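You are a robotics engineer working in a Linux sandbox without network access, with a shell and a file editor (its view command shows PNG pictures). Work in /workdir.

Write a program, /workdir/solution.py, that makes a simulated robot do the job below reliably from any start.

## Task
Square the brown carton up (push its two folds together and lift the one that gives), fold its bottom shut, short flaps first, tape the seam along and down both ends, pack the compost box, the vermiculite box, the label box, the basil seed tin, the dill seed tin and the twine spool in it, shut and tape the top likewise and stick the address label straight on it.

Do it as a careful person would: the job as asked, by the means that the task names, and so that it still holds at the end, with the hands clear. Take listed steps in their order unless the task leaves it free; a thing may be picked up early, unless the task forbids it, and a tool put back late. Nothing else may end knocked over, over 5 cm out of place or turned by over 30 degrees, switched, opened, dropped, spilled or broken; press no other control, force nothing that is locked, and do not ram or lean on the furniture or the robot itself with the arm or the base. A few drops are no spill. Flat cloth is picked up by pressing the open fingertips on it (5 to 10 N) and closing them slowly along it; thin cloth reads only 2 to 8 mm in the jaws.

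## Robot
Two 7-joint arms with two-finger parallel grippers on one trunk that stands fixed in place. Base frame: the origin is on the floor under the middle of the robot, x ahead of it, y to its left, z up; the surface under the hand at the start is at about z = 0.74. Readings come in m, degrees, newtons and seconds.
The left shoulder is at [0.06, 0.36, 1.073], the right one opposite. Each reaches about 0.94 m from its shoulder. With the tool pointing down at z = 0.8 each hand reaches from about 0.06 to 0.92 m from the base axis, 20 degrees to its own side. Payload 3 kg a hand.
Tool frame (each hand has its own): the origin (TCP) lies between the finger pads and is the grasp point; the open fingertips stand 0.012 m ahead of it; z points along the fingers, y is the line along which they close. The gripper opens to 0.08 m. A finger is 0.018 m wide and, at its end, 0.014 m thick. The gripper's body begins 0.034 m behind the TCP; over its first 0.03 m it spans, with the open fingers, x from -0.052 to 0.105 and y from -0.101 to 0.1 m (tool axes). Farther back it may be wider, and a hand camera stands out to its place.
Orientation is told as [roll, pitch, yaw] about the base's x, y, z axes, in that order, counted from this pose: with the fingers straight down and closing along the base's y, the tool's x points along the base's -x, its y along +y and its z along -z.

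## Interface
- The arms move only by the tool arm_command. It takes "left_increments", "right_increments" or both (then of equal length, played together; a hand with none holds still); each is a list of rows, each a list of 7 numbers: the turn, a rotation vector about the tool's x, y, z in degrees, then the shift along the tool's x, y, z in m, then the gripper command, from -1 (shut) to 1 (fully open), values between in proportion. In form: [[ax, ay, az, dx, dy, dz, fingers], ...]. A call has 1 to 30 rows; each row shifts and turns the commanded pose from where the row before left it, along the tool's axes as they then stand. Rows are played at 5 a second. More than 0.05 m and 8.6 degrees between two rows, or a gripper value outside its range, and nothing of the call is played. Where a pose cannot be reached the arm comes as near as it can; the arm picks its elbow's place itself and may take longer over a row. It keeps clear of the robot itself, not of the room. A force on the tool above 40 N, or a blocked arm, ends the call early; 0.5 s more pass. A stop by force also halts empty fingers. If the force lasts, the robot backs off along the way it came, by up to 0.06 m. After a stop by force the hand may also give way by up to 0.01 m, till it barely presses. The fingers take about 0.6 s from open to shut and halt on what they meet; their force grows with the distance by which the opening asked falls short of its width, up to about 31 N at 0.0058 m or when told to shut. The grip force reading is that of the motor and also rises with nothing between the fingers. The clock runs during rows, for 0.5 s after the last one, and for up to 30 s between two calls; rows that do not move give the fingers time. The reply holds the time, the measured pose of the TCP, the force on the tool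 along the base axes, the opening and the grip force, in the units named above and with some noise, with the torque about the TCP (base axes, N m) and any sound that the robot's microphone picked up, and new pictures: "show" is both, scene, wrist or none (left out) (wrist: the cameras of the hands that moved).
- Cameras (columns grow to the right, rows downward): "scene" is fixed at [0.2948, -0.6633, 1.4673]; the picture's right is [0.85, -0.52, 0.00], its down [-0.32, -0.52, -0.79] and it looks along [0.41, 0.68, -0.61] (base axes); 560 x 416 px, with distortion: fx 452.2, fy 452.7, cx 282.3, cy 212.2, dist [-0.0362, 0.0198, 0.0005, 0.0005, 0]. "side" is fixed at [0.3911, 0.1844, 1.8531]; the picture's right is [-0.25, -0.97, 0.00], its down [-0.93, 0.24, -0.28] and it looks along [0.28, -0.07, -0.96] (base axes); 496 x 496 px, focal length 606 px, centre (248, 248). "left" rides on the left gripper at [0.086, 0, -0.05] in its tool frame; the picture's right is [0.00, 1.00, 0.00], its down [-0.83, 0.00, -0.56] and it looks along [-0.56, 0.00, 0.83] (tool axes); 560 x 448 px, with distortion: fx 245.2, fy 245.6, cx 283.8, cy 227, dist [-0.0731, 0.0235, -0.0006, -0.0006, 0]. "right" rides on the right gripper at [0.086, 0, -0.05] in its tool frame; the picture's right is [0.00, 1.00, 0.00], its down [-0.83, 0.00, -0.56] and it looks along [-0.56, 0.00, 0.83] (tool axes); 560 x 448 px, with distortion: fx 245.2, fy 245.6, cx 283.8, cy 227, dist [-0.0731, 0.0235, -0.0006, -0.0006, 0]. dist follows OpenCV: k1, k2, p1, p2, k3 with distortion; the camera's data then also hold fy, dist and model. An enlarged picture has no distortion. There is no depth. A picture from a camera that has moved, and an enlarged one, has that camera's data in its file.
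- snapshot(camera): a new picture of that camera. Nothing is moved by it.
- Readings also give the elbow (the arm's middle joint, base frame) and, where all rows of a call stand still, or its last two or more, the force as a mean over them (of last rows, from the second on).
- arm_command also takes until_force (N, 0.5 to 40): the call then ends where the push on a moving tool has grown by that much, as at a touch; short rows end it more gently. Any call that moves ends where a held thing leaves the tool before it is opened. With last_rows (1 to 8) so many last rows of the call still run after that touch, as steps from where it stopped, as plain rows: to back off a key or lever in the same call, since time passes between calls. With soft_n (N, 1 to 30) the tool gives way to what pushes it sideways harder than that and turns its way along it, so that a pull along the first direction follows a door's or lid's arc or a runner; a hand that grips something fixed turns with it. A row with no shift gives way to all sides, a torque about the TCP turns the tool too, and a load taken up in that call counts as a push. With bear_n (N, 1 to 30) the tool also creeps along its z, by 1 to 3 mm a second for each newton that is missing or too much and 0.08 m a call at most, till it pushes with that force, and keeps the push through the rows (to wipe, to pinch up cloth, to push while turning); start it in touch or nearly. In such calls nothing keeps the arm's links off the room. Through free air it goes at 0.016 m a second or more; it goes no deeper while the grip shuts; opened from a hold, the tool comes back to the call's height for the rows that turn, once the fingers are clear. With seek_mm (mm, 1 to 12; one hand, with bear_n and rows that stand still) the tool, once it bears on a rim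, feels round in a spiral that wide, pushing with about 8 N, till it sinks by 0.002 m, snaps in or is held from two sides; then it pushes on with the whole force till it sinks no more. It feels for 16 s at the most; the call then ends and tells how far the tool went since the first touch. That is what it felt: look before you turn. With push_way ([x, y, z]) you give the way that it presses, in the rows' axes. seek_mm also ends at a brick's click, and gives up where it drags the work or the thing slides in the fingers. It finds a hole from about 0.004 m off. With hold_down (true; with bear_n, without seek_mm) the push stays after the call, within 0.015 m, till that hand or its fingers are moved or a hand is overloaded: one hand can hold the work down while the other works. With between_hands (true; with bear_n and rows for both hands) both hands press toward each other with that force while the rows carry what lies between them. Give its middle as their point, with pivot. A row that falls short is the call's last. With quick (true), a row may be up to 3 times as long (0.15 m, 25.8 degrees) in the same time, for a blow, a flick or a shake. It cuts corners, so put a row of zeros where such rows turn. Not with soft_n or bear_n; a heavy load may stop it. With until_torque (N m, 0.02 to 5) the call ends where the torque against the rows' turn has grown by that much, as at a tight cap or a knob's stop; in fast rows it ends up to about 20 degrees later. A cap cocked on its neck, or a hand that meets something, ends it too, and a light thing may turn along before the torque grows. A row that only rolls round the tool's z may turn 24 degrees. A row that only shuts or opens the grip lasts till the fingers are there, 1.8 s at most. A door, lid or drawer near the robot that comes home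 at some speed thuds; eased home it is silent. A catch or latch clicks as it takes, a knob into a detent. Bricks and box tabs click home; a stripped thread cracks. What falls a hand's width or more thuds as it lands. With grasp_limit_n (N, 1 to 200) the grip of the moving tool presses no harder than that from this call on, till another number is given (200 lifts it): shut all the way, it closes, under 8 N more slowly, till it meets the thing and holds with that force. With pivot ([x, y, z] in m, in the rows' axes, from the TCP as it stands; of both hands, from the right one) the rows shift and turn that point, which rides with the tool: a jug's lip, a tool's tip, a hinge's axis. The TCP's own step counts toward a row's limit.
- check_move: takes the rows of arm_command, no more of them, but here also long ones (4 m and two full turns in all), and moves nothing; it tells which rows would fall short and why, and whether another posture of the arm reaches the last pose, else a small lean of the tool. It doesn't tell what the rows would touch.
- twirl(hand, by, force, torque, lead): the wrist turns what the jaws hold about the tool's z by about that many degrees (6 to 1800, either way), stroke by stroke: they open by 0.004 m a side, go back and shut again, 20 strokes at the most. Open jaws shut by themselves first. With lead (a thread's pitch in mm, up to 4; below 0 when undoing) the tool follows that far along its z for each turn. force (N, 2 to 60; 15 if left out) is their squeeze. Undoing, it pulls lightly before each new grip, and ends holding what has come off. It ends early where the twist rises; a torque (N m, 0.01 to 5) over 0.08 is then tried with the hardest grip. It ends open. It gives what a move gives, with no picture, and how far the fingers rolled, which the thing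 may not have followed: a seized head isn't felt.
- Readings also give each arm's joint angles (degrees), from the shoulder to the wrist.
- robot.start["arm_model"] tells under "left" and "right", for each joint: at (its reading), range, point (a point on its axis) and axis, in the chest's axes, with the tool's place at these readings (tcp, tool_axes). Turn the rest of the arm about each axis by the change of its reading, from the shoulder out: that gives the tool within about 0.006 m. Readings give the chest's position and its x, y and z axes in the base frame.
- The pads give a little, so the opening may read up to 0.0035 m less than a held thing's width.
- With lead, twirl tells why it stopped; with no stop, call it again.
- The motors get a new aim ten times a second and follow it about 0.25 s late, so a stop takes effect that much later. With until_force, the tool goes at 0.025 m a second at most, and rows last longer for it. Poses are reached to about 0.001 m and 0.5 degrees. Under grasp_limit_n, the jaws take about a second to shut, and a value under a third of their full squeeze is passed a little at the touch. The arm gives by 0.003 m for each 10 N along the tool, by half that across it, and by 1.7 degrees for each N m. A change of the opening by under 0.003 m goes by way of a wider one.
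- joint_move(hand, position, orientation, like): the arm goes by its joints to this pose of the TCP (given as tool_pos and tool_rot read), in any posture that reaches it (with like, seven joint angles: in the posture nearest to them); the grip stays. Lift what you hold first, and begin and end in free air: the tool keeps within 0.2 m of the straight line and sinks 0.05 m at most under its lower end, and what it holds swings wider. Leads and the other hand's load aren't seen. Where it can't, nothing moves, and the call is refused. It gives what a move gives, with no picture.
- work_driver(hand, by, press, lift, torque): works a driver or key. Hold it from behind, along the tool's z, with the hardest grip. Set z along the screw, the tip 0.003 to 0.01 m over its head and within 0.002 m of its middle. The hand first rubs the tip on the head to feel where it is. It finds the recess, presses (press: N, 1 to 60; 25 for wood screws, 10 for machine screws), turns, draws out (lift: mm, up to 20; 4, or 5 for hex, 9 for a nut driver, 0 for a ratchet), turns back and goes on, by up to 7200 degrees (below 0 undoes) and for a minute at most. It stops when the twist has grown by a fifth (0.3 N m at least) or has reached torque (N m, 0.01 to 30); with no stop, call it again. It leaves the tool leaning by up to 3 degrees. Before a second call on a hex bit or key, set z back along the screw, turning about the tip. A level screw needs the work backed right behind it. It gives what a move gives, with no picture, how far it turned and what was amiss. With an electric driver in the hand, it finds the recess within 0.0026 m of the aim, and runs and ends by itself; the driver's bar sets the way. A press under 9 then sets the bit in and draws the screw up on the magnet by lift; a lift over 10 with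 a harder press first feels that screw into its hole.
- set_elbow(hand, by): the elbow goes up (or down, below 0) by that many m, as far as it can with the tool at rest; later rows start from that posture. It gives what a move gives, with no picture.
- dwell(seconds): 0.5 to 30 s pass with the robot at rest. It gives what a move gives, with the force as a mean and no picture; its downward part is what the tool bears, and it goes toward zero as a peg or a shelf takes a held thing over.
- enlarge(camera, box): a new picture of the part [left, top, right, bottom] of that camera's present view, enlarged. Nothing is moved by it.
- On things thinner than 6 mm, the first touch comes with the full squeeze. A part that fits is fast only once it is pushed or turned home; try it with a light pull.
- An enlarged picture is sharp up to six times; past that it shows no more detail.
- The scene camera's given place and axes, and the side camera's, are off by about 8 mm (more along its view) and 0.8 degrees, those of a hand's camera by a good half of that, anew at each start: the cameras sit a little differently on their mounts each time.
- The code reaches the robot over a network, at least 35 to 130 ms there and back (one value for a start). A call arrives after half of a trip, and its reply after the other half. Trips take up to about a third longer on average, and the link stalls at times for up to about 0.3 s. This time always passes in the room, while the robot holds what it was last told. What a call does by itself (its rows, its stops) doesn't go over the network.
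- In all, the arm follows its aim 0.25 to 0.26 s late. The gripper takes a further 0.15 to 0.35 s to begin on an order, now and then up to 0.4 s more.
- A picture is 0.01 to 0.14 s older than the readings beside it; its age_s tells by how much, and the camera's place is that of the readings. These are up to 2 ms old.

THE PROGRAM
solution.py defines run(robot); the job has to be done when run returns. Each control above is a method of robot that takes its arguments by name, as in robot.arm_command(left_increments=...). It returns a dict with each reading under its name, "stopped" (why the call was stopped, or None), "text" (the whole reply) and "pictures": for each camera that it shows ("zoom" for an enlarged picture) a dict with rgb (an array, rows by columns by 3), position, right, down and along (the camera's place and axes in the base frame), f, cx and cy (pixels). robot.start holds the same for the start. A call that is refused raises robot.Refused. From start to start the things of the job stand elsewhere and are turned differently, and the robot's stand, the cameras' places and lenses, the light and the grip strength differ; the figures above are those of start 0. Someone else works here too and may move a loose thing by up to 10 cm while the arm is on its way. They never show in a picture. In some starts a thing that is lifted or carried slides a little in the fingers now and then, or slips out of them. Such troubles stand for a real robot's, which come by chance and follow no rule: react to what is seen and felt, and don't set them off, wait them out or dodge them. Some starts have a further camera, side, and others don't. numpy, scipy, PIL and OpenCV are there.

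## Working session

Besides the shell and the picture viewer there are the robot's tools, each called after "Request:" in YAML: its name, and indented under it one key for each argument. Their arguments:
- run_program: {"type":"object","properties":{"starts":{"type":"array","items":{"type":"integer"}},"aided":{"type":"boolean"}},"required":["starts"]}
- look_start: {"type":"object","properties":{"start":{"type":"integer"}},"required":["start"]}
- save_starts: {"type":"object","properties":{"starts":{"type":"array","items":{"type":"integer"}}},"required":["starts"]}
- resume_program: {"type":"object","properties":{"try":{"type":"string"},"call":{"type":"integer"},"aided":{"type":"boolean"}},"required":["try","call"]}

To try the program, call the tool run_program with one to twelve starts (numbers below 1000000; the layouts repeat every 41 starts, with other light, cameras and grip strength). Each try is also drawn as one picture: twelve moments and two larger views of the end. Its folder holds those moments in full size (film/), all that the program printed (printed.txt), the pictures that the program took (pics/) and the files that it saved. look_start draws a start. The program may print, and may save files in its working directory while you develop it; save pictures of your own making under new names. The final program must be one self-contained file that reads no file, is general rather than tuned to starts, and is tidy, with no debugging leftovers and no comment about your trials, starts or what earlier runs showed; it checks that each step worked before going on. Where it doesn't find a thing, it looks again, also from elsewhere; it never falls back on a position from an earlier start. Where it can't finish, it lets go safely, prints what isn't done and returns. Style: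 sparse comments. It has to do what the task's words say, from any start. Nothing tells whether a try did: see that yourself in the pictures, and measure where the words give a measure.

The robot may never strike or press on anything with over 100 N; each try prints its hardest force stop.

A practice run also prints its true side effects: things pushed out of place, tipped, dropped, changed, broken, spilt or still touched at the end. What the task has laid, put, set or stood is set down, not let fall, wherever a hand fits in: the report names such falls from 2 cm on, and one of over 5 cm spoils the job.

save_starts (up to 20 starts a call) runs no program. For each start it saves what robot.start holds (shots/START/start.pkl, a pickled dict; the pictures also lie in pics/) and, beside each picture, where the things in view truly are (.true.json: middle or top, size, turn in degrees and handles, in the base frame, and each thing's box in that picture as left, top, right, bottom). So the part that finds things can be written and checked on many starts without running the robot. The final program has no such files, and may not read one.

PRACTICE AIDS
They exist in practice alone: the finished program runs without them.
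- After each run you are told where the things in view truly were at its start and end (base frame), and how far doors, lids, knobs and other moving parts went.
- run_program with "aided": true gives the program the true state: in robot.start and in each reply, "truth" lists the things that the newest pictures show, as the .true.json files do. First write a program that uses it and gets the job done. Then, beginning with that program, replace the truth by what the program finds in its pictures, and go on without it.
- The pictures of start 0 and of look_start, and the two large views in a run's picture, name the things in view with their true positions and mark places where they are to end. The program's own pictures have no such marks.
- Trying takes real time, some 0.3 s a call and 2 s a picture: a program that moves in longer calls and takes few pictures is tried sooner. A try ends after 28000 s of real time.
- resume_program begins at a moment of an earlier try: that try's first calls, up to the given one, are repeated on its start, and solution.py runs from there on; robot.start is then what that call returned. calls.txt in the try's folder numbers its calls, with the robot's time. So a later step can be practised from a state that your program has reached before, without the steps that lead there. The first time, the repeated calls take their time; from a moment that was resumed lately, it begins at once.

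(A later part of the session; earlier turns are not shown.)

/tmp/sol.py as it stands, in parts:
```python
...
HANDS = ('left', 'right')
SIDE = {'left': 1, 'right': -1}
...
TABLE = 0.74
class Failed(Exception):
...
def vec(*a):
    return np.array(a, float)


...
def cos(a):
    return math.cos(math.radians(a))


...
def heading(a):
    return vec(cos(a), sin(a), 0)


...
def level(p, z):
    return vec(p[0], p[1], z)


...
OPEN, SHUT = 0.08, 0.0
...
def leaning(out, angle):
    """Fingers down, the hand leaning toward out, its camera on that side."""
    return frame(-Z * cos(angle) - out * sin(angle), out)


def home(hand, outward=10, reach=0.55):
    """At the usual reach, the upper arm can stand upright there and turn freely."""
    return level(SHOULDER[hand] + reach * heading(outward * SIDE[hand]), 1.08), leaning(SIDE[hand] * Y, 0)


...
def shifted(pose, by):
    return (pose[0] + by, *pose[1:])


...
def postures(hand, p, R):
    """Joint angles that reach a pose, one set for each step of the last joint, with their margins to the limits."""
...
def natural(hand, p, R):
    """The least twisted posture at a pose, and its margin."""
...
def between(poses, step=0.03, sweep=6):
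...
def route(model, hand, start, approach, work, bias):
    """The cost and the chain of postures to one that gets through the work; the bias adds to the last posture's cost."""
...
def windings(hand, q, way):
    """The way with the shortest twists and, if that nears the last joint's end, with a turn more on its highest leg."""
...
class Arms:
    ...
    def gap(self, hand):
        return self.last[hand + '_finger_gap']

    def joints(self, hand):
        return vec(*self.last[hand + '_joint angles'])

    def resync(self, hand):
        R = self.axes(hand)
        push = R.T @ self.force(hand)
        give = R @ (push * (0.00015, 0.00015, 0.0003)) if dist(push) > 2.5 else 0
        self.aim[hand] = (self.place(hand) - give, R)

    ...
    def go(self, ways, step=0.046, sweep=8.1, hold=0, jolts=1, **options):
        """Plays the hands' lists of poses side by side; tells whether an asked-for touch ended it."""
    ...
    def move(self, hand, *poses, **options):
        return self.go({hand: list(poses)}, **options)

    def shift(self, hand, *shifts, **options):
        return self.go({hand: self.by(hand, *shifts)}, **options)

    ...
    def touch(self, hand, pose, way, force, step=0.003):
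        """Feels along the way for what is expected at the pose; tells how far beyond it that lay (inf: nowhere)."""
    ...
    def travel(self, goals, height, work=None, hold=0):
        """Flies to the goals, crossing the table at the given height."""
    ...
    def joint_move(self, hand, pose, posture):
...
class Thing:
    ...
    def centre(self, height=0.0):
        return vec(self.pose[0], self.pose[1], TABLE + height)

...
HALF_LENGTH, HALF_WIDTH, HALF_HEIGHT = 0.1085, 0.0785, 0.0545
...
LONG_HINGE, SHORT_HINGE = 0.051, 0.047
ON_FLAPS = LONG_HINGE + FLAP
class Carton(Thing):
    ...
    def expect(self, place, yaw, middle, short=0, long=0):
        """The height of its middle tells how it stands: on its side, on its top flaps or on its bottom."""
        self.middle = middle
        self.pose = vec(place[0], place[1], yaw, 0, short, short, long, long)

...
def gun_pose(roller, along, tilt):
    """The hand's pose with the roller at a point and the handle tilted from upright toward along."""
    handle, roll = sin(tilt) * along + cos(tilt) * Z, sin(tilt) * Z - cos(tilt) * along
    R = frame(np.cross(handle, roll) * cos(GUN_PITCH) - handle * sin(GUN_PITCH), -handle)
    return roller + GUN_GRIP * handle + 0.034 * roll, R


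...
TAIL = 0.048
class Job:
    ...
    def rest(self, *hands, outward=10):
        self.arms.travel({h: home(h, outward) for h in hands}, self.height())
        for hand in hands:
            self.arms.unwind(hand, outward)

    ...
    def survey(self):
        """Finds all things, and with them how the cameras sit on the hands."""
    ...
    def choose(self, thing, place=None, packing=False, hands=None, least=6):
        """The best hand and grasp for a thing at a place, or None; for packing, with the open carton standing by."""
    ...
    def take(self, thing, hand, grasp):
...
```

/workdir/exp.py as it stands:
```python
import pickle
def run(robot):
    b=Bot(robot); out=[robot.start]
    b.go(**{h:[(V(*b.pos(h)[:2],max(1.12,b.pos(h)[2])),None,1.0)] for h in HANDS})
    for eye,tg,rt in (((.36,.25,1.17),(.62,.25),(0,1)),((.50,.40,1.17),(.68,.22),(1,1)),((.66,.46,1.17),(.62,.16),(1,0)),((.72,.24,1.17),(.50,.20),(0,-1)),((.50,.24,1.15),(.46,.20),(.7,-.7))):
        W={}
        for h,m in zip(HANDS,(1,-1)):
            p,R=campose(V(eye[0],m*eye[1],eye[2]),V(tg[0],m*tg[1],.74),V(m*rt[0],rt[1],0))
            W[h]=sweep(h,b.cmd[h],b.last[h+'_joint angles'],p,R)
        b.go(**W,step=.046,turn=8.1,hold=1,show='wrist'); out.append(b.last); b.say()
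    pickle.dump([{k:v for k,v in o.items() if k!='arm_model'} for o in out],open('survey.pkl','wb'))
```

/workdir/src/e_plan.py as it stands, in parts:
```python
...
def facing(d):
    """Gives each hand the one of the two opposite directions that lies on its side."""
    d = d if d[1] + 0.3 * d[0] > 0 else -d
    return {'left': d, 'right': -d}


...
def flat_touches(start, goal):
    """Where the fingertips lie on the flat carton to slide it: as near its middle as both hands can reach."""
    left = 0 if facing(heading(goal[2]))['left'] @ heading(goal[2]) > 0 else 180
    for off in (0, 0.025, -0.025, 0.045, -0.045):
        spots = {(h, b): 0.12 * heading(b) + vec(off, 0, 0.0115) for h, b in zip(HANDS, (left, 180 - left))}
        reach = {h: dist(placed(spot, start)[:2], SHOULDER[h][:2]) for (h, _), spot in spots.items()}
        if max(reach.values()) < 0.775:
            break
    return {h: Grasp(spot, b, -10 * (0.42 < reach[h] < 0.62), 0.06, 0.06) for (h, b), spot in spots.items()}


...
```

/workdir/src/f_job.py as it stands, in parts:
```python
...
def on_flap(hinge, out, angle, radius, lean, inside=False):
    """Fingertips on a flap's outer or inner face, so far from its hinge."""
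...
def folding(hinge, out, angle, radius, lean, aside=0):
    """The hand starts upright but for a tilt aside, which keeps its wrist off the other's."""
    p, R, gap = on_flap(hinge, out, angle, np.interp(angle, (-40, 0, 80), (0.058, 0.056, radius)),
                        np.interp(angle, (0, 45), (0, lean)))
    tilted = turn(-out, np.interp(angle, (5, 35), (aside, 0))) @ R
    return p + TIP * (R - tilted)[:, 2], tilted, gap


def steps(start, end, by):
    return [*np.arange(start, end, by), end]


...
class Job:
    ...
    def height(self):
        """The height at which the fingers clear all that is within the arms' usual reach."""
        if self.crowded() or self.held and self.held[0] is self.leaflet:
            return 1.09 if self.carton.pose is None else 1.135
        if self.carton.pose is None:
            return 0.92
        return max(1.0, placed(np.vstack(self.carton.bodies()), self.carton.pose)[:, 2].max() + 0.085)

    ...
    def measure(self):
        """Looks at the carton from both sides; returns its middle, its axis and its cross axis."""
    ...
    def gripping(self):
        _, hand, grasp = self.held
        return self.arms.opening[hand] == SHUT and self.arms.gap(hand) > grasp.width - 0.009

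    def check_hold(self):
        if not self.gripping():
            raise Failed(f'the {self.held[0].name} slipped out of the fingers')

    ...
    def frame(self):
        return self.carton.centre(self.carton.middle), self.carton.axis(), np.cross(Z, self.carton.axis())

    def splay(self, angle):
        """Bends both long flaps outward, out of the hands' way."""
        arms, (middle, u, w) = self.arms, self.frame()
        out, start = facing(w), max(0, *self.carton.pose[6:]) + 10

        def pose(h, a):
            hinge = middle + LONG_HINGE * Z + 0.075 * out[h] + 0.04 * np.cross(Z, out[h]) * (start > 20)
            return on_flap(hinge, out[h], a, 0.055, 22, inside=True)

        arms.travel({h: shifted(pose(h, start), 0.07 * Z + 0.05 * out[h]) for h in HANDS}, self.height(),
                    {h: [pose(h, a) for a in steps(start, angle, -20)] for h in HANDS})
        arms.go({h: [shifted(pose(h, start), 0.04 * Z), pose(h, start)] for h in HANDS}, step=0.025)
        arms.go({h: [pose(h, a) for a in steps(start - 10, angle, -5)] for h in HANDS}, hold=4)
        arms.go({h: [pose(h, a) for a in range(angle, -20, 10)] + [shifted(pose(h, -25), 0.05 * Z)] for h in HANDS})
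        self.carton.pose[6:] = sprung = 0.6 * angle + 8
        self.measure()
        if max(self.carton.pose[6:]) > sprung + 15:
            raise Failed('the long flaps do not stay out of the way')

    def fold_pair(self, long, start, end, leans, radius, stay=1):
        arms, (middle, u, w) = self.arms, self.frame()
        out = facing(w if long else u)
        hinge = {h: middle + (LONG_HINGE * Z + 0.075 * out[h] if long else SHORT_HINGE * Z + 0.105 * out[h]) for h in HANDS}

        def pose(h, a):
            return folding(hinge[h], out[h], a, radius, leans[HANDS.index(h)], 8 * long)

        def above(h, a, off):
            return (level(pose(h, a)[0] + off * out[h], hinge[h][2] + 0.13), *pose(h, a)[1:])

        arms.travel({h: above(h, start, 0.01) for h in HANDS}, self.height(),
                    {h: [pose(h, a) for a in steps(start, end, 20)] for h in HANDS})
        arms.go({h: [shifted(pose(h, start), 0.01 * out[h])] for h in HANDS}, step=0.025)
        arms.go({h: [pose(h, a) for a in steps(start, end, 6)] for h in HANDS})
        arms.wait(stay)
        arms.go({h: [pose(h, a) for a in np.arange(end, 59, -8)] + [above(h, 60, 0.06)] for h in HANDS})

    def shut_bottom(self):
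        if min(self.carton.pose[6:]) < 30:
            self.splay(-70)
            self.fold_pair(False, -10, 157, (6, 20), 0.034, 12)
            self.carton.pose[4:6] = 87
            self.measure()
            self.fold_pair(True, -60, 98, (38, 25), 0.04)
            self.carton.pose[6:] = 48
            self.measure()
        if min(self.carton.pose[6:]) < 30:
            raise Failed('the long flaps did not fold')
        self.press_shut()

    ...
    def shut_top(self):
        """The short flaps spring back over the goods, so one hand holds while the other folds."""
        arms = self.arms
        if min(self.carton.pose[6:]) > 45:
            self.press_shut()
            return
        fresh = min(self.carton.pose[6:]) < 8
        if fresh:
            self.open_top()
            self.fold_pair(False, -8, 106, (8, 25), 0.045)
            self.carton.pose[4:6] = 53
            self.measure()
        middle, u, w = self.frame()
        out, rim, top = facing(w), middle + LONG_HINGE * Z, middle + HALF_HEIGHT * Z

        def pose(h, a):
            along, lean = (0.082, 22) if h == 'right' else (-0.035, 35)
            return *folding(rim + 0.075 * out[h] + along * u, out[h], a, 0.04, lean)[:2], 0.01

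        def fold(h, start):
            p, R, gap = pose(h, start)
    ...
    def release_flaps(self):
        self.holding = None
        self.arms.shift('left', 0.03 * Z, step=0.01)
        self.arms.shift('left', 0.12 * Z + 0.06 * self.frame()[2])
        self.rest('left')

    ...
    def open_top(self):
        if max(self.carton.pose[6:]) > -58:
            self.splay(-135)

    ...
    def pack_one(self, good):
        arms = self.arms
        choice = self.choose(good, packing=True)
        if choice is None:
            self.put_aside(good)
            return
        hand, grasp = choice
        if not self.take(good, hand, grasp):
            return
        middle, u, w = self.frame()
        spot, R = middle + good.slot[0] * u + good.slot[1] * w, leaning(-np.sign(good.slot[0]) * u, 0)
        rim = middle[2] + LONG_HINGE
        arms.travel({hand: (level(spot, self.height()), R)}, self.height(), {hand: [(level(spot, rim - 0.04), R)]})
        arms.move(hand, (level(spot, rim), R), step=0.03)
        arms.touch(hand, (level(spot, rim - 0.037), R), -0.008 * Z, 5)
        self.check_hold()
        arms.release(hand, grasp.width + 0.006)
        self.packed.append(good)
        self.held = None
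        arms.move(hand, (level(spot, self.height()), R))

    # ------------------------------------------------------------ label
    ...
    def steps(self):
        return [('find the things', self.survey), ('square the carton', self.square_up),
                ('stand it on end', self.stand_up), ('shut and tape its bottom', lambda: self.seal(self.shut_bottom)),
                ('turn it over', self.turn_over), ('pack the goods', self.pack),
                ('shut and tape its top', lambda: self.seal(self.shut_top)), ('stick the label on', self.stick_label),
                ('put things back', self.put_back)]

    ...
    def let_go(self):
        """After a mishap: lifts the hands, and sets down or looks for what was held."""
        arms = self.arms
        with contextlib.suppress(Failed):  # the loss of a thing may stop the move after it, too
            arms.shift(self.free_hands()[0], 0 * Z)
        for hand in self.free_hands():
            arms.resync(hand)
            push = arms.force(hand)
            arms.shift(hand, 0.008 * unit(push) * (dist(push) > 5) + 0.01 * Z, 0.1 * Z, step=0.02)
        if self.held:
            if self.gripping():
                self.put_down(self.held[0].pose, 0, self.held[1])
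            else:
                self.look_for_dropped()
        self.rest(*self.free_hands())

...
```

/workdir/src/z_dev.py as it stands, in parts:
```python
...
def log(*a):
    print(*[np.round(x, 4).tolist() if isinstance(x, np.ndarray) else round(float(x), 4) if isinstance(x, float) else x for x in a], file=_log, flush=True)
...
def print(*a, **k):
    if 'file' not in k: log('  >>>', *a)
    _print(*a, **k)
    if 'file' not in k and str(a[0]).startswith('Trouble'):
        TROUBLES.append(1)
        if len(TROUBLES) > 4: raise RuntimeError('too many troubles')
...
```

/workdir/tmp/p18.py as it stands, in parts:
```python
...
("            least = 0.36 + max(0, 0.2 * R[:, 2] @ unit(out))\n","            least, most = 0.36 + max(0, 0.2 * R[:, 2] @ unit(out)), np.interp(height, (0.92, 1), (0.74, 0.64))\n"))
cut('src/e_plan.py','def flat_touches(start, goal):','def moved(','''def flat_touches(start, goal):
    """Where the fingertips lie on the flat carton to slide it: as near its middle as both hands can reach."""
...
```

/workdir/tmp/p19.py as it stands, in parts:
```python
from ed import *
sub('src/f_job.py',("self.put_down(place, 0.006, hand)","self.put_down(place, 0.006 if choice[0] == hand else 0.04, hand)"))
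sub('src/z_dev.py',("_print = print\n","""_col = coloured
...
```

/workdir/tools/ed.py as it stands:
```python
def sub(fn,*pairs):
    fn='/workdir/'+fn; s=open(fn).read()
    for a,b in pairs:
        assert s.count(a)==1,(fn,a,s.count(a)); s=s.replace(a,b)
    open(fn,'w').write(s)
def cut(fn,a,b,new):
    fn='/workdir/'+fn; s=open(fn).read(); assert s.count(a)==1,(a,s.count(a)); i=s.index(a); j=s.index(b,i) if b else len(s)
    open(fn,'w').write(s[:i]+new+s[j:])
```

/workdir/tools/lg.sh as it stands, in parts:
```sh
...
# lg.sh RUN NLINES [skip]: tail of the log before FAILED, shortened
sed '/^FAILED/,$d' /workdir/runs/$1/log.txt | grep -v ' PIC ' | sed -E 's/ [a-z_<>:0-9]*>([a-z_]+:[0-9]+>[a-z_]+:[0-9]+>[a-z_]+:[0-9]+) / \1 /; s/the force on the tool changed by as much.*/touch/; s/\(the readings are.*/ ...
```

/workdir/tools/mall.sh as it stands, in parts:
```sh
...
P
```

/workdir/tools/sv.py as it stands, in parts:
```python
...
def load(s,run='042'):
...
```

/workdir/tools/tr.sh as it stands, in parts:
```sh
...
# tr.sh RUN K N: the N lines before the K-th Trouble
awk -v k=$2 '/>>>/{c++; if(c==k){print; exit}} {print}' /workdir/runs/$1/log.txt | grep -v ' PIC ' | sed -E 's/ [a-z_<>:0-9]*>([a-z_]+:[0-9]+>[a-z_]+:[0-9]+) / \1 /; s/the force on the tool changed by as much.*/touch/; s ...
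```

```bash
cd /workdir; sed -n 243,250p runs/054_start142/calls.txt | cut -c1-300; grep -B1 -A1 REFUSED runs/054_start137/log.txt | sed -E 's/ [a-z_<>:0-9]*>([a-z_]+:[0-9]+>[a-z_]+:[0-9]+) / \1 /' | cut -c1-200; grep -B1 -A1 REFUSED runs/051_start2/log.txt runs/051_start13/log.txt -h | sed -E 's/ [a-z_<>:0-9]*>([a-z_]+:[0-9]+>[a-z_]+:[0-9]+>[a-z_]+:[0-9]+) / \1 /; s/joint_move it found.*//; s/ F\[[^]]*\]//g' | cut -c1-170; cat tools/arm2.py | head -60
```

```text
243 483.3 s joint_move
244 485.6 s joint_move
245 487.7 s joint_move
246 491.0 s arm_command
247 491.1 s snapshot
248 493.5 s arm_command
249 496.5 s arm_command
250 498.3 s arm_command
108 190.4 steer:394>joint_move:440 |l [0.426,0.231,1.062] F[1.3,-0.1,0.3] g0.080 q[65,-52,-48,157,-39,51,-39]
   REFUSED steer:394>joint_move:440 joint_move it found no way there; nothing moved
109 193.3 tumble:1607>steer:397 |l [0.39,0.202,0.978] F[0.1,-1.1,0.3] g0.080 q[45,-33,-37,172,-76,11,1]
128 254.8 tape:1684>rest:1104>travel:402 |r [0.609,-0.359,1.082] g0.022 q[5,0,-5,117,0,63,-90]
   REFUSED rest:1106>unwind:423>joint_move:407 
129 258.3 tape:1687>steer:363>joint_move:407 |r [0.609,-0.359,1.081] g0.022 q[22,0,-22,118,0,63,-90]
--
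331 705.0 tape:1684>rest:1104>travel:402 |r [0.609,-0.36,1.079] g0.022 q[6,0,-6,117,0,63,-90]
   REFUSED rest:1106>unwind:423>joint_move:407 
332 708.4 tape:1687>steer:363>joint_move:407 |r [0.61,-0.36,1.08] g0.022 q[6,0,-6,117,0,63,-90]
--
339 727.3 tape:1687>steer:363>joint_move:407 |r [0.61,-0.326,1.096] g0.022 q[-69,-16,66,124,32,55,-94]
   REFUSED tape:1687>steer:363>joint_move:407 
   REFUSED tape:1687>steer:363>joint_move:407 
   REFUSED tape:1687>steer:363>joint_move:407 
   REFUSED tape:1687>steer:363>joint_move:407 
340 730.5 tape:1687>steer:363>joint_move:407 |r [0.609,-0.296,1.11] g0.022 q[-99,38,108,132,-28,39,-38]
--
334 674.7 tape:1684>rest:1104>travel:402 |r [0.611,-0.358,1.083] g0.022 q[6,0,-6,117,0,63,-90]
   REFUSED rest:1106>unwind:423>joint_move:407 
335 678.0 tape:1687>steer:363>joint_move:407 |r [0.61,-0.36,1.08] g0.022 q[6,0,-6,117,0,63,-90]
--
342 696.1 tape:1687>steer:363>joint_move:407 |r [0.611,-0.319,1.1] g0.022 q[-61,-13,59,125,32,53,-92]
   REFUSED tape:1687>steer:363>joint_move:407 
343 698.7 tape:1687>steer:363>joint_move:407 |r [0.61,-0.307,1.105] g0.022 q[-100,31,108,129,-20,43,-50]
--
385 796.8 attempt:1880><lambda>:1851>seal:1653>tape:1722 |r [0.43,-0.051,1.104] g0.022 q[-76,62,114,156,-128,44,76]
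   REFUSED set_down:1274>steer:363>joint_move:407 
386 799.6 set_down:1274>steer:363>joint_move:407 |r [0.629,-0.239,1.127] g0.022 q[-85,57,91,135,-73,3,19]
"""arm-arm distance with capsules"""
import pickle,numpy as np
from scipy.spatial.transform import Rotation
AM=pickle.load(open('/workdir/shots/0/start.pkl','rb'))['arm_model']
def chain(h,q):
    m=AM[h]; R=np.eye(3); t=np.array([0,0,1.073]); P=[];A=[]
    for i in range(7):
        a=np.array(m['axis'][i],float); a/=np.linalg.norm(a); p=np.array(m['point'][i]); P.append(R@p+t); A.append(R@a)
        Q=Rotation.from_rotvec(a*np.radians(q[i]-m['at'][i])).as_matrix(); t=t+R@(p-Q@p); R=R@Q
    return np.array(P),np.array(A),R@m['tcp']+t,R@np.transpose(m['tool_axes'])
def balls(h,q,g=.06):
    P,A,p,R=chain(h,q); o=[]
    def cap(name,a,b,r,n=7): o.extend((name,x,r) for x in np.linspace(a,b,n))
    T=lambda *v:p+R@np.array(v)
    S=np.array([.06,.36*(1 if h=='left' else -1),1.073]); W=P[5]-A[5]*((P[5]-p)@A[5]); E=P[3]-A[3]*((P[3]-S)@A[3])
    cap('upper',S,E,.07);cap('elbow',E-.05*A[3],E+.05*A[3],.07,3);cap('fore',E,W,.06,12);k=-1 if h=='left' else 1; cap('w6',W-k*.005*A[5],W+k*.07*A[5],.05,4)
    cap('w7',T(0,0,-.25),T(0,0,-.14),.048,5);cap('body',T(0,-.075,-.065),T(0,.075,-.065),.032,9);cap('cam',T(.04,0,-.06),T(.095,0,-.058),.016,4)
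    for k in(1,-1):cap('fing',T(0,k*(g/2+.012),-.03),T(0,k*(g/2+.007),.004),.011,4)
    return [x[0] for x in o],np.array([x[1] for x in o]),np.array([x[2] for x in o])
def gap(ql,qr,gl=.06,gr=.06):
    a,b=balls('left',ql,gl),balls('right',qr,gr); D=np.linalg.norm(a[1][:,None]-b[1],axis=-1)-a[2][:,None]-b[2]; i,j=np.unravel_index(D.argmin(),D.shape)
    return round(D[i,j],3),a[0][i],b[0][j]
if __name__=='__main__':
    import re,glob,sys
    out=[]
    for f in sorted(glob.glob(f'/workdir/runs/{sys.argv[1]}*/log.txt')):
        last={}; L=open(f).read().split('\n')
        for i,l in enumerate(L):
            m=re.findall(r'\|([lr]) .*? g([\d.]+) q\[([-\d,]+)\]',l)
            for h,g,q in m: last[h]=(np.array(eval(q),float),float(g))
            if m and len(last)==2:
                d=gap(last['l'][0],last['r'][0],last['l'][1],last['r'][1]); ev='other arm' in L[i+1]; rf='REFUSED' in L[i+1]
                if ev or d[0]<float(sys.argv[2]): print(f[14:25],l.split()[0],l.split()[2][-34:],*d,'EVENT' if ev else '','REF' if rf else '')
```

```bash
cd /workdir; grep "follow carton" runs/054_start142/log.txt | sed -n '4,7p' | cut -c1-150; awk '$1>=228 && $1<=240' runs/054_start142/log.txt | sed -E 's/ [a-z_<>:0-9]*>([a-z_]+:[0-9]+>[a-z_]+:[0-9]+) / \1 /' | grep "|l" | cut -c1-150;  awk '$1>=140 && $1<=157' runs/054_start137/log.txt | sed -E 's/ [a-z_<>:0-9]*>([a-z_]+:[0-9]+>[a-z_]+:[0-9]+) / \1 /' | grep "|l" | cut -c1-150 | tail -2
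cat > tmp/ch.py <<'E'
import sys,pickle,glob,numpy as np
sys.path.insert(0,'tools'); import arm2
exec(''.join(open(f).read() for f in sorted(glob.glob('src/[a-y]_*.py'))))
np.set_printoptions(precision=3,suppress=True,linewidth=170)
AM=pickle.load(open('shots/0/start.pkl','rb'))['arm_model']; model=AM['right']
middle=vec(.459,-.034,TABLE+ON_FLAPS); u=heading(-55); top=middle+HALF_HEIGHT*Z; first,last=top+HALF_LENGTH*u,top-HALF_LENGTH*u
at=lambda e,a,up,t: gun_pose(e-a*u+up*Z,-u,t)
high=TABLE+.21-top[2]
way=[at(first,-.06,high+.03,-15),at(first,-.04,high,-25)]
work=[at(first, -0.03, -TAIL, -45), at(first, -0.006, -TAIL, -45), at(first, -0.006, 0.012, -45),at(first, 0.005, 0.012, -15), at(first, 0.065, 0.012, -15), at(first, 0.15, 0.012, 14),at(last, 0, 0.012, 40), at(last, 0.022, -0.004, 65), at(last, 0.012, -TAIL, 65), at(last, 0.015, -TAIL, 31)]
start=home('right',0,.68); q0=vec(10,24,-12,85,5,72,-93)
for winding in windings('right',q0,[start]+way):
    approach=[start]*5+between([start]+winding)+[way[-1][:2]]*3
    c,chain=route(model,'right',q0,approach,between(way[-1:]+work),wrist_over); print(c)
    if chain:
        for a,q in list(zip(approach,chain))[-16:]: print(a[0],q.round(), arm2.gap(vec(27,-6,18,154,25,12,-33),q))
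E
python3 tmp/ch.py
```

```text
    follow carton True [0.4567, -0.0327, -55.427, -0.3468, 79.4248, 96.5891, -33.7251, -33.6957] [0.99, 0.75] err(mm,deg) [-0.4, -0.6] -0.4 tilt 90 ag
    follow carton True [0.455, -0.0329, -55.5565, 0.0966, 81.6771, 104.6301, 48.9251, 48.19] [0.96, 0.8] err(mm,deg) [-0.2, 0.1] -0.6 tilt 90 age 0 bb
    follow carton True [0.4554, -0.0342, -55.2442, -0.4724, 90.0, 90.0, 86.549, 85.8348] [0.94, 0.88] err(mm,deg) [0.3, -1.2] -0.2 tilt 90 age 0 bbf=8
228 455.9 shut_bottom:1694>press_shut:1700 |l [0.409,0.037,0.943] F[1.0,1.3,9.0] g0.079 q[27,-5,18,154,25,12,-34]
229 456.7 press_shut:1701>hold_flaps:1704 |l [0.409,0.037,0.94] F[-0.6,0.0,10.2] g0.079 q[28,-4,18,154,25,11,-34]
230 459.1 bear_down:358>press:354 |l [0.41,0.037,0.936] F[-0.3,0.2,13.5] g0.079 q[28,-4,18,154,26,10,-34]
146 280.6 press_shut:1701>hold_flaps:1704 |l [0.411,0.034,0.942] F[0.2,-0.5,10.4] g0.079 q[28,-4,18,153,27,11,-35]
147 283.0 bear_down:358>press:354 |l [0.411,0.035,0.937] F[-0.6,0.3,12.9] g0.079 q[28,-4,18,153,27,10,-36]
21.870294074058013
[ 0.659 -0.288  1.118] [-87.  43.  98. 126. -37.  31. -25.] (np.float64(0.328), 'w7', 'body')
[ 0.653 -0.283  1.121] [-88.  46.  99. 128. -42.  29. -19.] (np.float64(0.321), 'w7', 'body')
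[ 0.647 -0.278  1.123] [-89.  49.  99. 130. -47.  27. -13.] (np.float64(0.314), 'w7', 'body')
[ 0.642 -0.273  1.126] [-89.  52.  99. 131. -51.  25.  -7.] (np.float64(0.308), 'w7', 'body')
[ 0.636 -0.268  1.129] [-89.  54. 100. 133. -56.  23.  -1.] (np.float64(0.301), 'w7', 'body')
[ 0.63  -0.263  1.132] [-90.  57.  99. 134. -61.  21.   5.] (np.float64(0.295), 'w7', 'body')
[ 0.624 -0.258  1.134] [-90.  58.  99. 135. -65.  19.  11.] (np.float64(0.289), 'w7', 'body')
[ 0.619 -0.252  1.137] [-90.  58.  99. 136. -69.  15.  17.] (np.float64(0.284), 'w7', 'body')
[ 0.613 -0.247  1.14 ] [-91.  57.  98. 137. -72.  11.  23.] (np.float64(0.278), 'w7', 'body')
[ 0.607 -0.242  1.142] [-90.  59.  97. 137. -80.   9.  32.] (np.float64(0.274), 'w7', 'body')
[ 0.601 -0.237  1.145] [-91.  53.  95. 137. -84.   1.  41.] (np.float64(0.269), 'w7', 'body')
[ 0.603 -0.24   1.122] [-88.  56.  91. 137. -87.  -0.  44.] (np.float64(0.271), 'w7', 'body')
[ 0.605 -0.243  1.099] [-82.  42.  80. 132. -98. -17.  65.] (np.float64(0.275), 'w7', 'body')
[ 0.605 -0.243  1.099] [ -82.   45.   81.  130. -105.  -15.   71.] (np.float64(0.275), 'w7', 'body')
[ 0.605 -0.243  1.099] [ -82.   46.   82.  128. -114.  -14.   80.] (np.float64(0.275), 'w7', 'body')
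[ 0.605 -0.243  1.099] [ -81.   47.   82.  126. -123.  -14.   89.] (np.float64(0.275), 'w7', 'body')
```

```bash
cd /workdir; cat tools/exp.py; cat > tmp/exp_jm.py <<'E'
def experiment(job):
    arms = job.arms
    job.survey()
    job.rest(*HANDS)
    def jm(h, p, R, tag):
        q = natural(h, p, R)[0]
        ok = arms.joint_move(h, (p, R), q); log('   TRY', tag, ok)
        return ok
    R = leaning(Y, 0)
    spot = vec(0.33, 0.16, 0)
    arms.travel({'left': (level(vec(.5,.55,0), .86), R)}, 1.0)
    for z in (.81, .79, .78, .77, .76, .756):
        jm('left', level(vec(.5,.55,0), z), R, f'table {z}')
        arms.move('left', (level(vec(.5,.55,0), .86), R))
    c = job.label.centre(); R = leaning(-Y, 0)
    arms.travel({'right': (level(c, .93), R)}, 1.0)
    for z in (.88, .865, .855, .845, .838, .832):
        jm('right', level(c, z), R, f'feeder {z}')
        arms.move('right', (level(c, .93), R))
    job.rest('right')
    job.take(job.gun, *job.choose(job.gun))
    p, R = arms.aim['right']
    for dz in (.02, .03, .04, .05, .06):
        ok = arms.joint_move('right', (p - dz * Z, R), arms.joints('right')); log('   TRY gun clear', .07 - dz, ok)
        arms.move('right', (p, R))
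E
python3 - <<'E'
import pickle
lay=pickle.load(open('/workdir/tmp/lays/0.pkl','rb')); print({k:v.round(2).tolist() for k,v in lay[0].items()}); print(lay[1].round(2).tolist())
E
```

```text
"""exp.py FILE [RUN STEP]: solution.py = src + dev spy + FILE (defines experiment(job))"""
import sys,glob
src=''.join(open(f).read() for f in sorted(glob.glob('/workdir/src/[a-y]_*.py')))
res=glob.glob(f'/workdir/runs/{sys.argv[2]}')[0]+f'/state{sys.argv[3]}.pkl' if len(sys.argv)>2 else None
src+=open('/workdir/src/z_dev.py').read()+f'LAST=12\nRESUME={res!r}\n'+open(sys.argv[1]).read()+'\nJob.steps=lambda job:[("experiment",lambda:None)]*'+(sys.argv[3] if res else '0')+'+[("experiment",lambda:experiment(job))]\nJob.attempt=lambda job,step:step()\n'
compile(src,'solution.py','exec'); open('/workdir/solution.py','w').write(src)
{'flat carton': [0.64, -0.07, -86.0], 'compost box': [0.64, 0.19, 109.0], 'vermiculite box': [0.85, 0.39, -154.0], 'label box': [0.63, 0.45, -50.0], 'basil seed tin': [0.6, 0.28, -125.0], 'dill seed tin': [0.77, 0.42, 13.0], 'twine spool': [0.72, 0.32, -132.0], 'address label': [0.89, -0.32, -18.0], 'leaflet': [0.94, 0.02, 270.0], 'tape gun': [0.58, -0.42, 84.67]}
[[1.08, -0.38], [1.07, 0.52], [1.05, 0.54], [0.82, 0.56], [0.32, 0.56], [0.24, 0.55], [0.24, 0.26], [0.24, -0.21], [0.47, -0.49], [0.49, -0.51], [0.6, -0.59], [0.63, -0.61], [0.65, -0.63], [1.0, -0.63], [1.08, -0.51]]
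```

```bash
cd /workdir; sed -i 's/vec(.5,.55,0)/vec(.47,.05*0+.42,0)/g' tmp/exp_jm.py; python3 tools/exp.py tmp/exp_jm.py
```

```text
(no output)
```

Request:
run_program:
  starts: [0]
  aided: true

```text
start 0: the program ran to its end; ended at 49 s after 36 calls; force stops 0; side effects: none; picture: runs/055_start0/film.png
truly, at the start (base frame, m): brown carton middle [0.634, 0.004, 0.742], turned -86.0 degrees; compost box middle [0.635, 0.193, 0.76], turned 109.0 degrees; brown carton inside top [0.589, 0.001, 0.818], turned -86.0 degrees; vermiculite box middle [0.852, 0.389, 0.758], turned -154.0 degrees; label box middle [0.634, 0.453, 0.75], turned -50.0 degrees; basil seed tin middle [0.6, 0.285, 0.752], turned -125.0 degrees; dill seed tin middle [0.766, 0.424, 0.752], turned 13.0 degrees; twine spool middle [0.725, 0.318, 0.76], turned -132.0 degrees; address label middle [0.89, -0.315, 0.815], turned -108.0 degrees; brown carton back wall middle [0.644, -0.146, 0.751], turned to 178.0 degrees (shut 90.0, open 0.0); brown carton back bottom flap middle [0.555, -0.151, 0.751], turned to 0.0 degrees (shut 90.0, open 0.0); brown carton right wall middle [0.646, -0.176, 0.744], turned to 2.0 degrees (shut 90.0, open 0.0); brown carton right bottom flap middle [0.561, -0.181, 0.744], turned to -0.0 degrees (shut 90.0, open 0.0); brown carton back top flap middle [0.732, -0.14, 0.751], turned to 0.0 degrees (shut 90.0, open 0.0); brown carton right top flap middle [0.73, -0.17, 0.744], turned to -0.0 degrees (shut 90.0, open 0.0); brown carton front bottom flap middle [0.545, -0.002, 0.742], turned to 0.0 degrees (shut 90.0, open 0.0)
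truly, at the end (base frame, m): brown carton middle [0.634, 0.004, 0.742], turned -86.0 degrees; compost box middle [0.635, 0.193, 0.76], turned 109.0 degrees; brown carton inside top [0.589, 0.001, 0.818], turned -86.0 degrees; vermiculite box middle [0.852, 0.389, 0.758], turned -154.0 degrees; label box middle [0.634, 0.453, 0.75], turned -50.0 degrees; basil seed tin middle [0.6, 0.285, 0.752], turned -125.0 degrees; dill seed tin middle [0.766, 0.424, 0.752], turned 13.0 degrees; twine spool middle [0.725, 0.318, 0.76], turned -132.0 degrees; address label middle [0.89, -0.315, 0.815], turned -108.0 degrees; label feeder middle [0.915, -0.323, 0.777], turned -108.0 degrees; brown carton right top flap middle [0.73, -0.17, 0.744], turned to -0.0 degrees (shut 90.0, open 0.0); brown carton back top flap middle [0.732, -0.14, 0.751], turned to 0.0 degrees (shut 90.0, open 0.0); brown carton right wall middle [0.646, -0.176, 0.744], turned to 2.0 degrees (shut 90.0, open 0.0); leaflet middle [0.944, -0.013, 0.873], turned -93.0 degrees; brown carton back wall middle [0.644, -0.146, 0.751], turned to 178.0 degrees (shut 90.0, open 0.0); red tape gun middle [0.585, -0.427, 0.769], turned -95.0 degrees
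truly, parts that move: brown carton back wall turns from 90 (shut) to 0 (open) degrees: 178 at the start, 178 to 178 on the way, 178 at the end; brown carton back bottom flap turns from 90 (shut) to 0 (open) degrees: 0 at the start, 0 to 0 on the way, 0 at the end; brown carton right wall turns from 90 (shut) to 0 (open) degrees: 2 at the start, 2 to 2 on the way, 2 at the end; brown carton right bottom flap turns from 90 (shut) to 0 (open) degrees: -0 at the start, -0 to -0 on the way, -0 at the end; brown carton back top flap turns from 90 (shut) to 0 (open) degrees: 0 at the start, 0 to 0 on the way, 0 at the end; brown carton right top flap turns from 90 (shut) to 0 (open) degrees: -0 at the start, -0 to -0 on the way, -0 at the end; brown carton front bottom flap turns from 90 (shut) to 0 (open) degrees: 0 at the start, 0 to 0 on the way, 0 at the end; brown carton left bottom flap turns from 90 (shut) to 0 (open) degrees: 0 at the start, 0 to 0 on the way, 0 at the end
FAILED experiment Failed('the right arm cannot reach there')
```

```bash
cd /workdir; grep "TRY\|REFUSED\|FAILED" runs/055*/log.txt | sed 's/REFUSED.*joint_move:[0-9]* /REF /' | cut -c1-150
```

```text
   TRY table 0.81 True
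   TRY table 0.79 True
   TRY table 0.78 True
   TRY table 0.77 True
   TRY table 0.76 True
   TRY table 0.756 True
FAILED periment",lambda:None)]*0+[("experiment",lambda:experiment(job))]
  >>> FAILED experiment Failed('the right arm cannot reach there')
```

```bash
cd /workdir; cat > /tmp/e.py <<'E'
from ed import *
cut('src/f_job.py','    def splay(self, angle):','    def fold_pair(', '''    def hinges(self, long):
        """For each hand, the middle of a long or short flap's hinge and the way out from it."""
        middle, u, w = self.frame()
        return {h: (middle + (LONG_HINGE * Z + 0.075 * out if long else SHORT_HINGE * Z + 0.105 * out), out)
                for h, out in facing(w if long else u).items()}

    def splay(self, long, angle):
        """Bends two flaps outward, out of the hands' way."""
        arms, hinges, flaps = self.arms, self.hinges(long), slice(6, 8) if long else slice(4, 6)
        start = max(0, *self.carton.pose[flaps]) + 10

        def pose(h, a):
            hinge, out = hinges[h]
            return on_flap(hinge + 0.04 * np.cross(Z, out) * (long and start > 20), out, a, 0.055, 22, inside=True)

        arms.travel({h: shifted(pose(h, start), 0.07 * Z + 0.05 * hinges[h][1]) for h in HANDS}, self.height(),
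                    {h: [pose(h, a) for a in steps(start, angle, -20)] for h in HANDS})
        arms.go({h: [shifted(pose(h, start), 0.04 * Z), pose(h, start)] for h in HANDS}, step=0.025)
        arms.go({h: [pose(h, a) for a in steps(start - 10, angle, -5)] for h in HANDS}, hold=4)
        arms.go({h: [pose(h, a) for a in range(angle, -20, 10)] + [shifted(pose(h, -25), 0.05 * Z)] for h in HANDS})
        self.carton.pose[flaps] = sprung = 0.6 * angle + 8
        self.measure()
        if max(self.carton.pose[flaps]) > sprung + 15:
            raise Failed('the flaps do not stay out of the way')

''')
cut('src/f_job.py','    def fold_pair(','        arms.go({h: [pose(h, a) for a in steps(start, end, 6)] for h in HANDS})','''    def fold_pair(self, long, start, end, leans, radius, stay=1):
        arms, hinges = self.arms, self.hinges(long)

        def pose(h, a):
            return folding(*hinges[h], a, radius, leans[HANDS.index(h)], 8 * long)

        def above(h, a, off):
            hinge, out = hinges[h]
            return (level(pose(h, a)[0] + off * out, hinge[2] + 0.13), *pose(h, a)[1:])

        arms.travel({h: above(h, start, 0.01) for h in HANDS}, self.height(),
                    {h: [pose(h, a) for a in steps(start, end, 20)] for h in HANDS})
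        arms.go({h: [shifted(pose(h, start), 0.01 * hinges[h][1])] for h in HANDS}, step=0.025)
''')
sub('src/f_job.py',
('self.splay(-70)','self.splay(True, -70)'),('self.splay(-135)','self.splay(True, -135)'),
('self.fold_pair(False, -8, 106, (8, 25), 0.045)','self.fold_pair(False, min(4, *self.carton.pose[4:6]) - 12, 106, (8, 25), 0.045)'),
('''        self.open_top()
        for good in self.goods:
''','''        self.open_top()
        if max(self.carton.pose[4:6]) > 14:
            self.splay(False, -28)
        for good in self.goods:
'''),
('''        rim = middle[2] + LONG_HINGE
        arms.travel({hand: (level(spot, self.height()), R)}, self.height(), {hand: [(level(spot, rim - 0.04), R)]})
        arms.move(hand, (level(spot, rim), R), step=0.03)
        arms.touch(hand, (level(spot, rim - 0.037), R), -0.008 * Z, 5)
        self.check_hold()
''','''        entry = spot + (np.clip(good.slot[0], -0.032, 0.032) - good.slot[0]) * u  # clear of the short flaps' edges
        rim = middle[2] + LONG_HINGE
        arms.travel({hand: (level(entry, self.height()), R)}, self.height(), {hand: [(level(spot, rim - 0.04), R)]})
        arms.move(hand, (level(entry, rim + 0.06), R))
        arms.move(hand, (level(entry, rim + 0.024), R), (level(spot, rim + 0.008), R), step=0.009)
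        if arms.touch(hand, (level(spot, rim - 0.037), R), -0.008 * Z, 5) < -0.025:
            raise Failed(f'something is in the way of the {good.name}')
        self.check_hold()
'''),
('''        arms.move(hand, (level(spot, self.height()), R))
''','''        arms.move(hand, (level(spot, rim + 0.008), R), (level(entry, rim + 0.06), R), (level(entry, self.height()), R))
'''),
('''        if self.held:
            if self.gripping():
''','''        if self.holding == 'side':
            self.release_flaps()
        if self.held:
            if self.gripping():
'''))
sub('src/e_plan.py',
('''        spots = {(h, b): 0.12 * heading(b) + vec(off, 0, 0.0115) for h, b in zip(HANDS, (left, 180 - left))}
''','''        spots = {(h, b): 0.12 * heading(b) + vec(off, 0.055 * SIDE[h] * cos(start[2]) ** 5, 0.0115)
                 for h, b in zip(HANDS, (left, 180 - left))}
'''),
('''to slide it: as near its middle as both hands can reach."""''','''to slide it: about its middle, in reach and clear of the other arm."""'''))
E
PYTHONPATH=tools python3 /tmp/e.py; python3 - <<'E'
import pickle
print({n:round(float((pickle.load(open(f'/workdir/tmp/lays/{n}.pkl','rb'))[0]['flat carton'][2]+180)%180-90)) for n in range(41)})
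E
python3 tools/mock.py 29 | cut -c1-150
```

```text
{0: 4, 1: 2, 2: 76, 3: -27, 4: -82, 5: -33, 6: 10, 7: -7, 8: -8, 9: 73, 10: -74, 11: 31, 12: -75, 13: 75, 14: 5, 15: -13, 16: -3, 17: 0, 18: 62, 19: -2, 20: -42, 21: -6, 22: -9, 23: -19, 24: -5, 25: -23, 26: -66, 27: -26, 28: -31, 29: 77, 30: 1, 31: -2, 32: 5, 33: -89, 34: -21, 35: -69, 36: -1, 37: 21, 38: -5, 39: -12, 40: -17}
29 done 446 calls 928 s; cpu 18 jm 54 elbow 2
```

```bash
cd /workdir; cat > tmp/exp_jm.py <<'E'
def experiment(job):
    arms = job.arms
    for h in HANDS: arms.resync(h)
    arms.opening['right'] = SHUT; arms.opening['left'] = OPEN
    job.carton.expect(vec(.4554, -.0342), -55.24, ON_FLAPS, 90, 90)
    middle, u, w = job.frame(); top = middle + HALF_HEIGHT * Z; first = top + HALF_LENGTH * u
    at = lambda a, up, t: gun_pose(first - a * u + up * Z, -u, t)
    high = TABLE + 0.21 - top[2]
    p0, q0 = arms.aim['right'], arms.joints('right')
    def near(pose, like):
        q, m = postures('right', *pose[:2]); return q[np.argmin(((q - like) ** 2).sum(1))]
    L = vec(-82, 42, 80, 132, -98, -17, 65)
    def attempt(tag, pose, like):
        ok = arms.joint_move('right', pose, near(pose, like)); log('   TRY', tag, ok, near(pose, like).round())
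        if ok: log('   TRY back', arms.joint_move('right', p0, q0))
        return ok
    def series():
        attempt('orig', at(-.04, high, -25), L)
        attempt('orig bad branch', at(-.04, high, -25), vec(-87, 49, 86, 142, -65, -10, 28))
        attempt('orig far', at(-.04, high, -25), vec(-81, 47, 82, 126, -123, -14, 89))
        attempt('up.005', at(-.04, high + .005, -25), L)
        attempt('up.01', at(-.04, high + .01, -25), L)
        attempt('up.02', at(-.04, high + .02, -25), L)
        attempt('up.04', at(-.04, high + .04, -25), L)
        attempt('away.01', at(-.05, high, -25), L)
        attempt('away.03', at(-.07, high, -25), L)
        attempt('tilt-15', at(-.04, high, -15), L)
        attempt('down.01', at(-.04, high - .01, -25), L)
        attempt('near.01', at(-.03, high, -25), L)
        attempt('down.02 near.02', at(-.02, high - .02, -25), L)
        attempt('orig', at(-.04, high, -25), L)
    series()
    arms.shift('left', 0.1 * Z); job.rest('left')
    log('   TRY left away')
    attempt('orig', at(-.04, high, -25), L)
    attempt('down.01', at(-.04, high - .01, -25), L)
E
python3 tools/exp.py tmp/exp_jm.py 054_start142 3;  (nohup tools/mall.sh $(seq 0 40) > tmp/mall.txt 2>&1 &)
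```

```text
(no output)
```

Request:
resume_program:
  try: "054_start142"
  call: 245
  aided: true

```text
start 142: the program ran to its end; ended at 520 s after 25 calls; force stops 0; side effects: kit gun is still touched; picture: runs/056_start142/film.png
truly, at the start (base frame, m): brown carton middle [0.743, 0.056, 0.742], turned 88.0 degrees; compost box middle [0.622, -0.146, 0.76], turned 82.0 degrees; brown carton inside top [0.788, 0.055, 0.819], turned 88.0 degrees; vermiculite box middle [0.852, -0.167, 0.758], turned -156.0 degrees; label box middle [0.676, -0.342, 0.75], turned 95.0 degrees; basil seed tin middle [0.765, -0.303, 0.752], turned 166.0 degrees; dill seed tin middle [0.566, -0.294, 0.752], turned 176.0 degrees; twine spool middle [0.7, -0.118, 0.76], turned -27.0 degrees; address label middle [0.379, 0.39, 0.815], turned 88.0 degrees; brown carton back top flap middle [0.659, 0.208, 0.751], turned to 0.0 degrees (shut 90.0, open 0.0); brown carton back wall middle [0.748, 0.205, 0.751], turned to 178.0 degrees (shut 90.0, open 0.0); leaflet middle [0.394, 0.056, 0.873], turned 100.0 degrees; brown carton front top flap middle [0.654, 0.058, 0.742], turned to 0.0 degrees (shut 90.0, open 0.0); red tape gun middle [0.738, 0.463, 0.769], turned 90.0 degrees; brown carton right bottom flap middle [0.833, 0.233, 0.744], turned to -0.0 degrees (shut 90.0, open 0.0); brown carton back bottom flap middle [0.836, 0.203, 0.751], turned to 0.0 degrees (shut 90.0, open 0.0)
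truly, at the end (base frame, m): brown carton middle [0.518, 0.012, 0.866], turned 125.0 degrees; compost box middle [0.609, -0.386, 0.76], turned 97.0 degrees; brown carton inside top [0.455, -0.032, 0.911], turned 125.0 degrees; vermiculite box middle [0.865, -0.195, 0.758], turned -156.0 degrees; label box middle [0.676, -0.342, 0.75], turned 95.0 degrees; basil seed tin middle [0.765, -0.303, 0.752], turned 166.0 degrees; dill seed tin middle [0.416, -0.4, 0.752], turned 176.0 degrees; twine spool middle [0.762, -0.195, 0.76], turned -26.0 degrees; address label middle [0.379, 0.39, 0.815], turned 88.0 degrees; red tape gun middle [0.627, -0.271, 1.095], turned -169.0 degrees; brown carton left bottom flap middle [0.494, -0.088, 0.915], turned to 87.6 degrees (shut 90.0, open 0.0); brown carton left wall middle [0.515, -0.119, 0.866], turned to 89.3 degrees (shut 90.0, open 0.0); brown carton front bottom flap middle [0.493, -0.006, 0.94], turned to 53.0 degrees (shut 90.0, open 0.0); brown carton back bottom flap middle [0.416, -0.057, 0.94], turned to 53.3 degrees (shut 90.0, open 0.0); brown carton left top flap middle [0.515, -0.119, 0.782], turned to 0.2 degrees (shut 90.0, open 0.0); brown carton back wall middle [0.391, -0.075, 0.866], turned to 90.7 degrees (shut 90.0, open 0.0)
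truly, parts that move: brown carton back top flap turns from 90 (shut) to 0 (open) degrees: 0 at the start, -0.5 to 1 on the way, 1 at the end; brown carton back wall turns from 90 (shut) to 0 (open) degrees: 178 at the start, 46.8 to 178 on the way, 90.7 at the end; brown carton front top flap turns from 90 (shut) to 0 (open) degrees: 0 at the start, 0 to 2 on the way, 0.6 at the end; brown carton right bottom flap turns from 90 (shut) to 0 (open) degrees: -0 at the start, -0 to 145.7 on the way, 88.2 at the end; brown carton back bottom flap turns from 90 (shut) to 0 (open) degrees: 0 at the start, -70.3 to 90.3 on the way, 53.3 at the end; brown carton left top flap turns from 90 (shut) to 0 (open) degrees: 0 at the start, 0 to 0.2 on the way, 0.2 at the end; brown carton left wall turns from 90 (shut) to 0 (open) degrees: 2 at the start, 2 to 133.2 on the way, 89.3 at the end; brown carton left bottom flap turns from 90 (shut) to 0 (open) degrees: 0 at the start, 0 to 141.7 on the way, 87.6 at the end
```

```bash
cd /workdir; grep -v REFUSED runs/056*/log.txt | sed -E 's/ [a-z_<>:0-9]*joint_move:[0-9]+ / /; s/ F\[[^]]*\]//g' | cut -c1-130 | head -70
```

```text
===== 3 experiment call 199
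   TRY orig False [-84.0, 43.0, 81.0, 133.0, -96.0, -16.0, 62.0]
200 489.3 |r [0.601,-0.245,1.099] g0.022 q[-88,50,87,142,-64,-10,26]
   TRY orig bad branch True [-87.0, 50.0, 86.0, 142.0, -66.0, -10.0, 29.0]
201 490.7 |r [0.62,-0.259,1.136] g0.022 q[-92,55,100,137,-61,16,9]
   TRY back True
   TRY orig far False [-82.0, 47.0, 83.0, 127.0, -123.0, -13.0, 89.0]
   TRY up.005 False [-83.0, 40.0, 81.0, 132.0, -97.0, -18.0, 65.0]
   TRY up.01 False [-83.0, 38.0, 81.0, 132.0, -98.0, -20.0, 68.0]
   TRY up.02 False [-83.0, 36.0, 81.0, 130.0, -102.0, -21.0, 74.0]
   TRY up.04 False [-84.0, 29.0, 81.0, 127.0, -102.0, -27.0, 80.0]
   TRY away.01 False [-82.0, 40.0, 78.0, 130.0, -100.0, -19.0, 68.0]
   TRY away.03 False [-78.0, 37.0, 73.0, 126.0, -104.0, -25.0, 74.0]
202 493.6 |r [0.585,-0.222,1.115] g0.022 q[-88,52,93,136,-110,0,67]
   TRY tilt-15 True [-88.0, 51.0, 92.0, 135.0, -114.0, -1.0, 71.0]
203 495.8 |r [0.62,-0.26,1.136] g0.022 q[-92,55,100,137,-62,16,9]
   TRY back True
204 498.1 |r [0.601,-0.245,1.089] g0.022 q[-84,52,83,134,-100,-9,61]
   TRY down.01 True [-84.0, 51.0, 82.0, 133.0, -104.0, -10.0, 65.0]
205 500.2 |r [0.62,-0.259,1.136] g0.022 q[-92,55,100,137,-62,16,9]
   TRY back True
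206 502.4 |r [0.595,-0.236,1.099] g0.022 q[-85,52,85,134,-102,-8,64]
   TRY near.01 True [-85.0, 51.0, 85.0, 134.0, -102.0, -9.0, 65.0]
207 504.4 |r [0.62,-0.259,1.136] g0.022 q[-92,55,100,137,-62,16,10]
   TRY back True
208 506.6 |r [0.589,-0.228,1.08] g0.022 q[-84,62,86,135,-111,0,67]
   TRY down.02 near.02 True [-84.0, 60.0, 86.0, 134.0, -114.0, -1.0, 71.0]
209 508.8 |r [0.62,-0.259,1.136] g0.022 q[-92,55,100,137,-62,16,9]
   TRY back True
   TRY orig False [-84.0, 43.0, 81.0, 133.0, -96.0, -16.0, 62.0]
210 510.2 <lambda>:2190><lambda>:2189>experiment:2184 |l [0.41,0.038,1.027] g0.080 q[26,-17,18,150,21,27,-29]
211 513.8 <lambda>:2190><lambda>:2189>experiment:2184>rest:1186>travel:434 |l [0.605,0.455,1.081] g0.080 q[6,0,-16,116,0,63,-100]
212 515.8 |l [0.602,0.457,1.121] g0.080 q[6,-1,-16,113,-1,69,-100]
   TRY left away
   TRY orig False [-84.0, 43.0, 81.0, 133.0, -96.0, -16.0, 62.0]
213 518.0 |r [0.6,-0.245,1.089] g0.022 q[-84,52,83,134,-99,-9,59]
   TRY down.01 True [-84.0, 51.0, 82.0, 133.0, -104.0, -10.0, 65.0]
214 520.1 |r [0.62,-0.259,1.136] g0.022 q[-92,55,100,137,-62,16,10]
   TRY back True
      cpu 0.2
```

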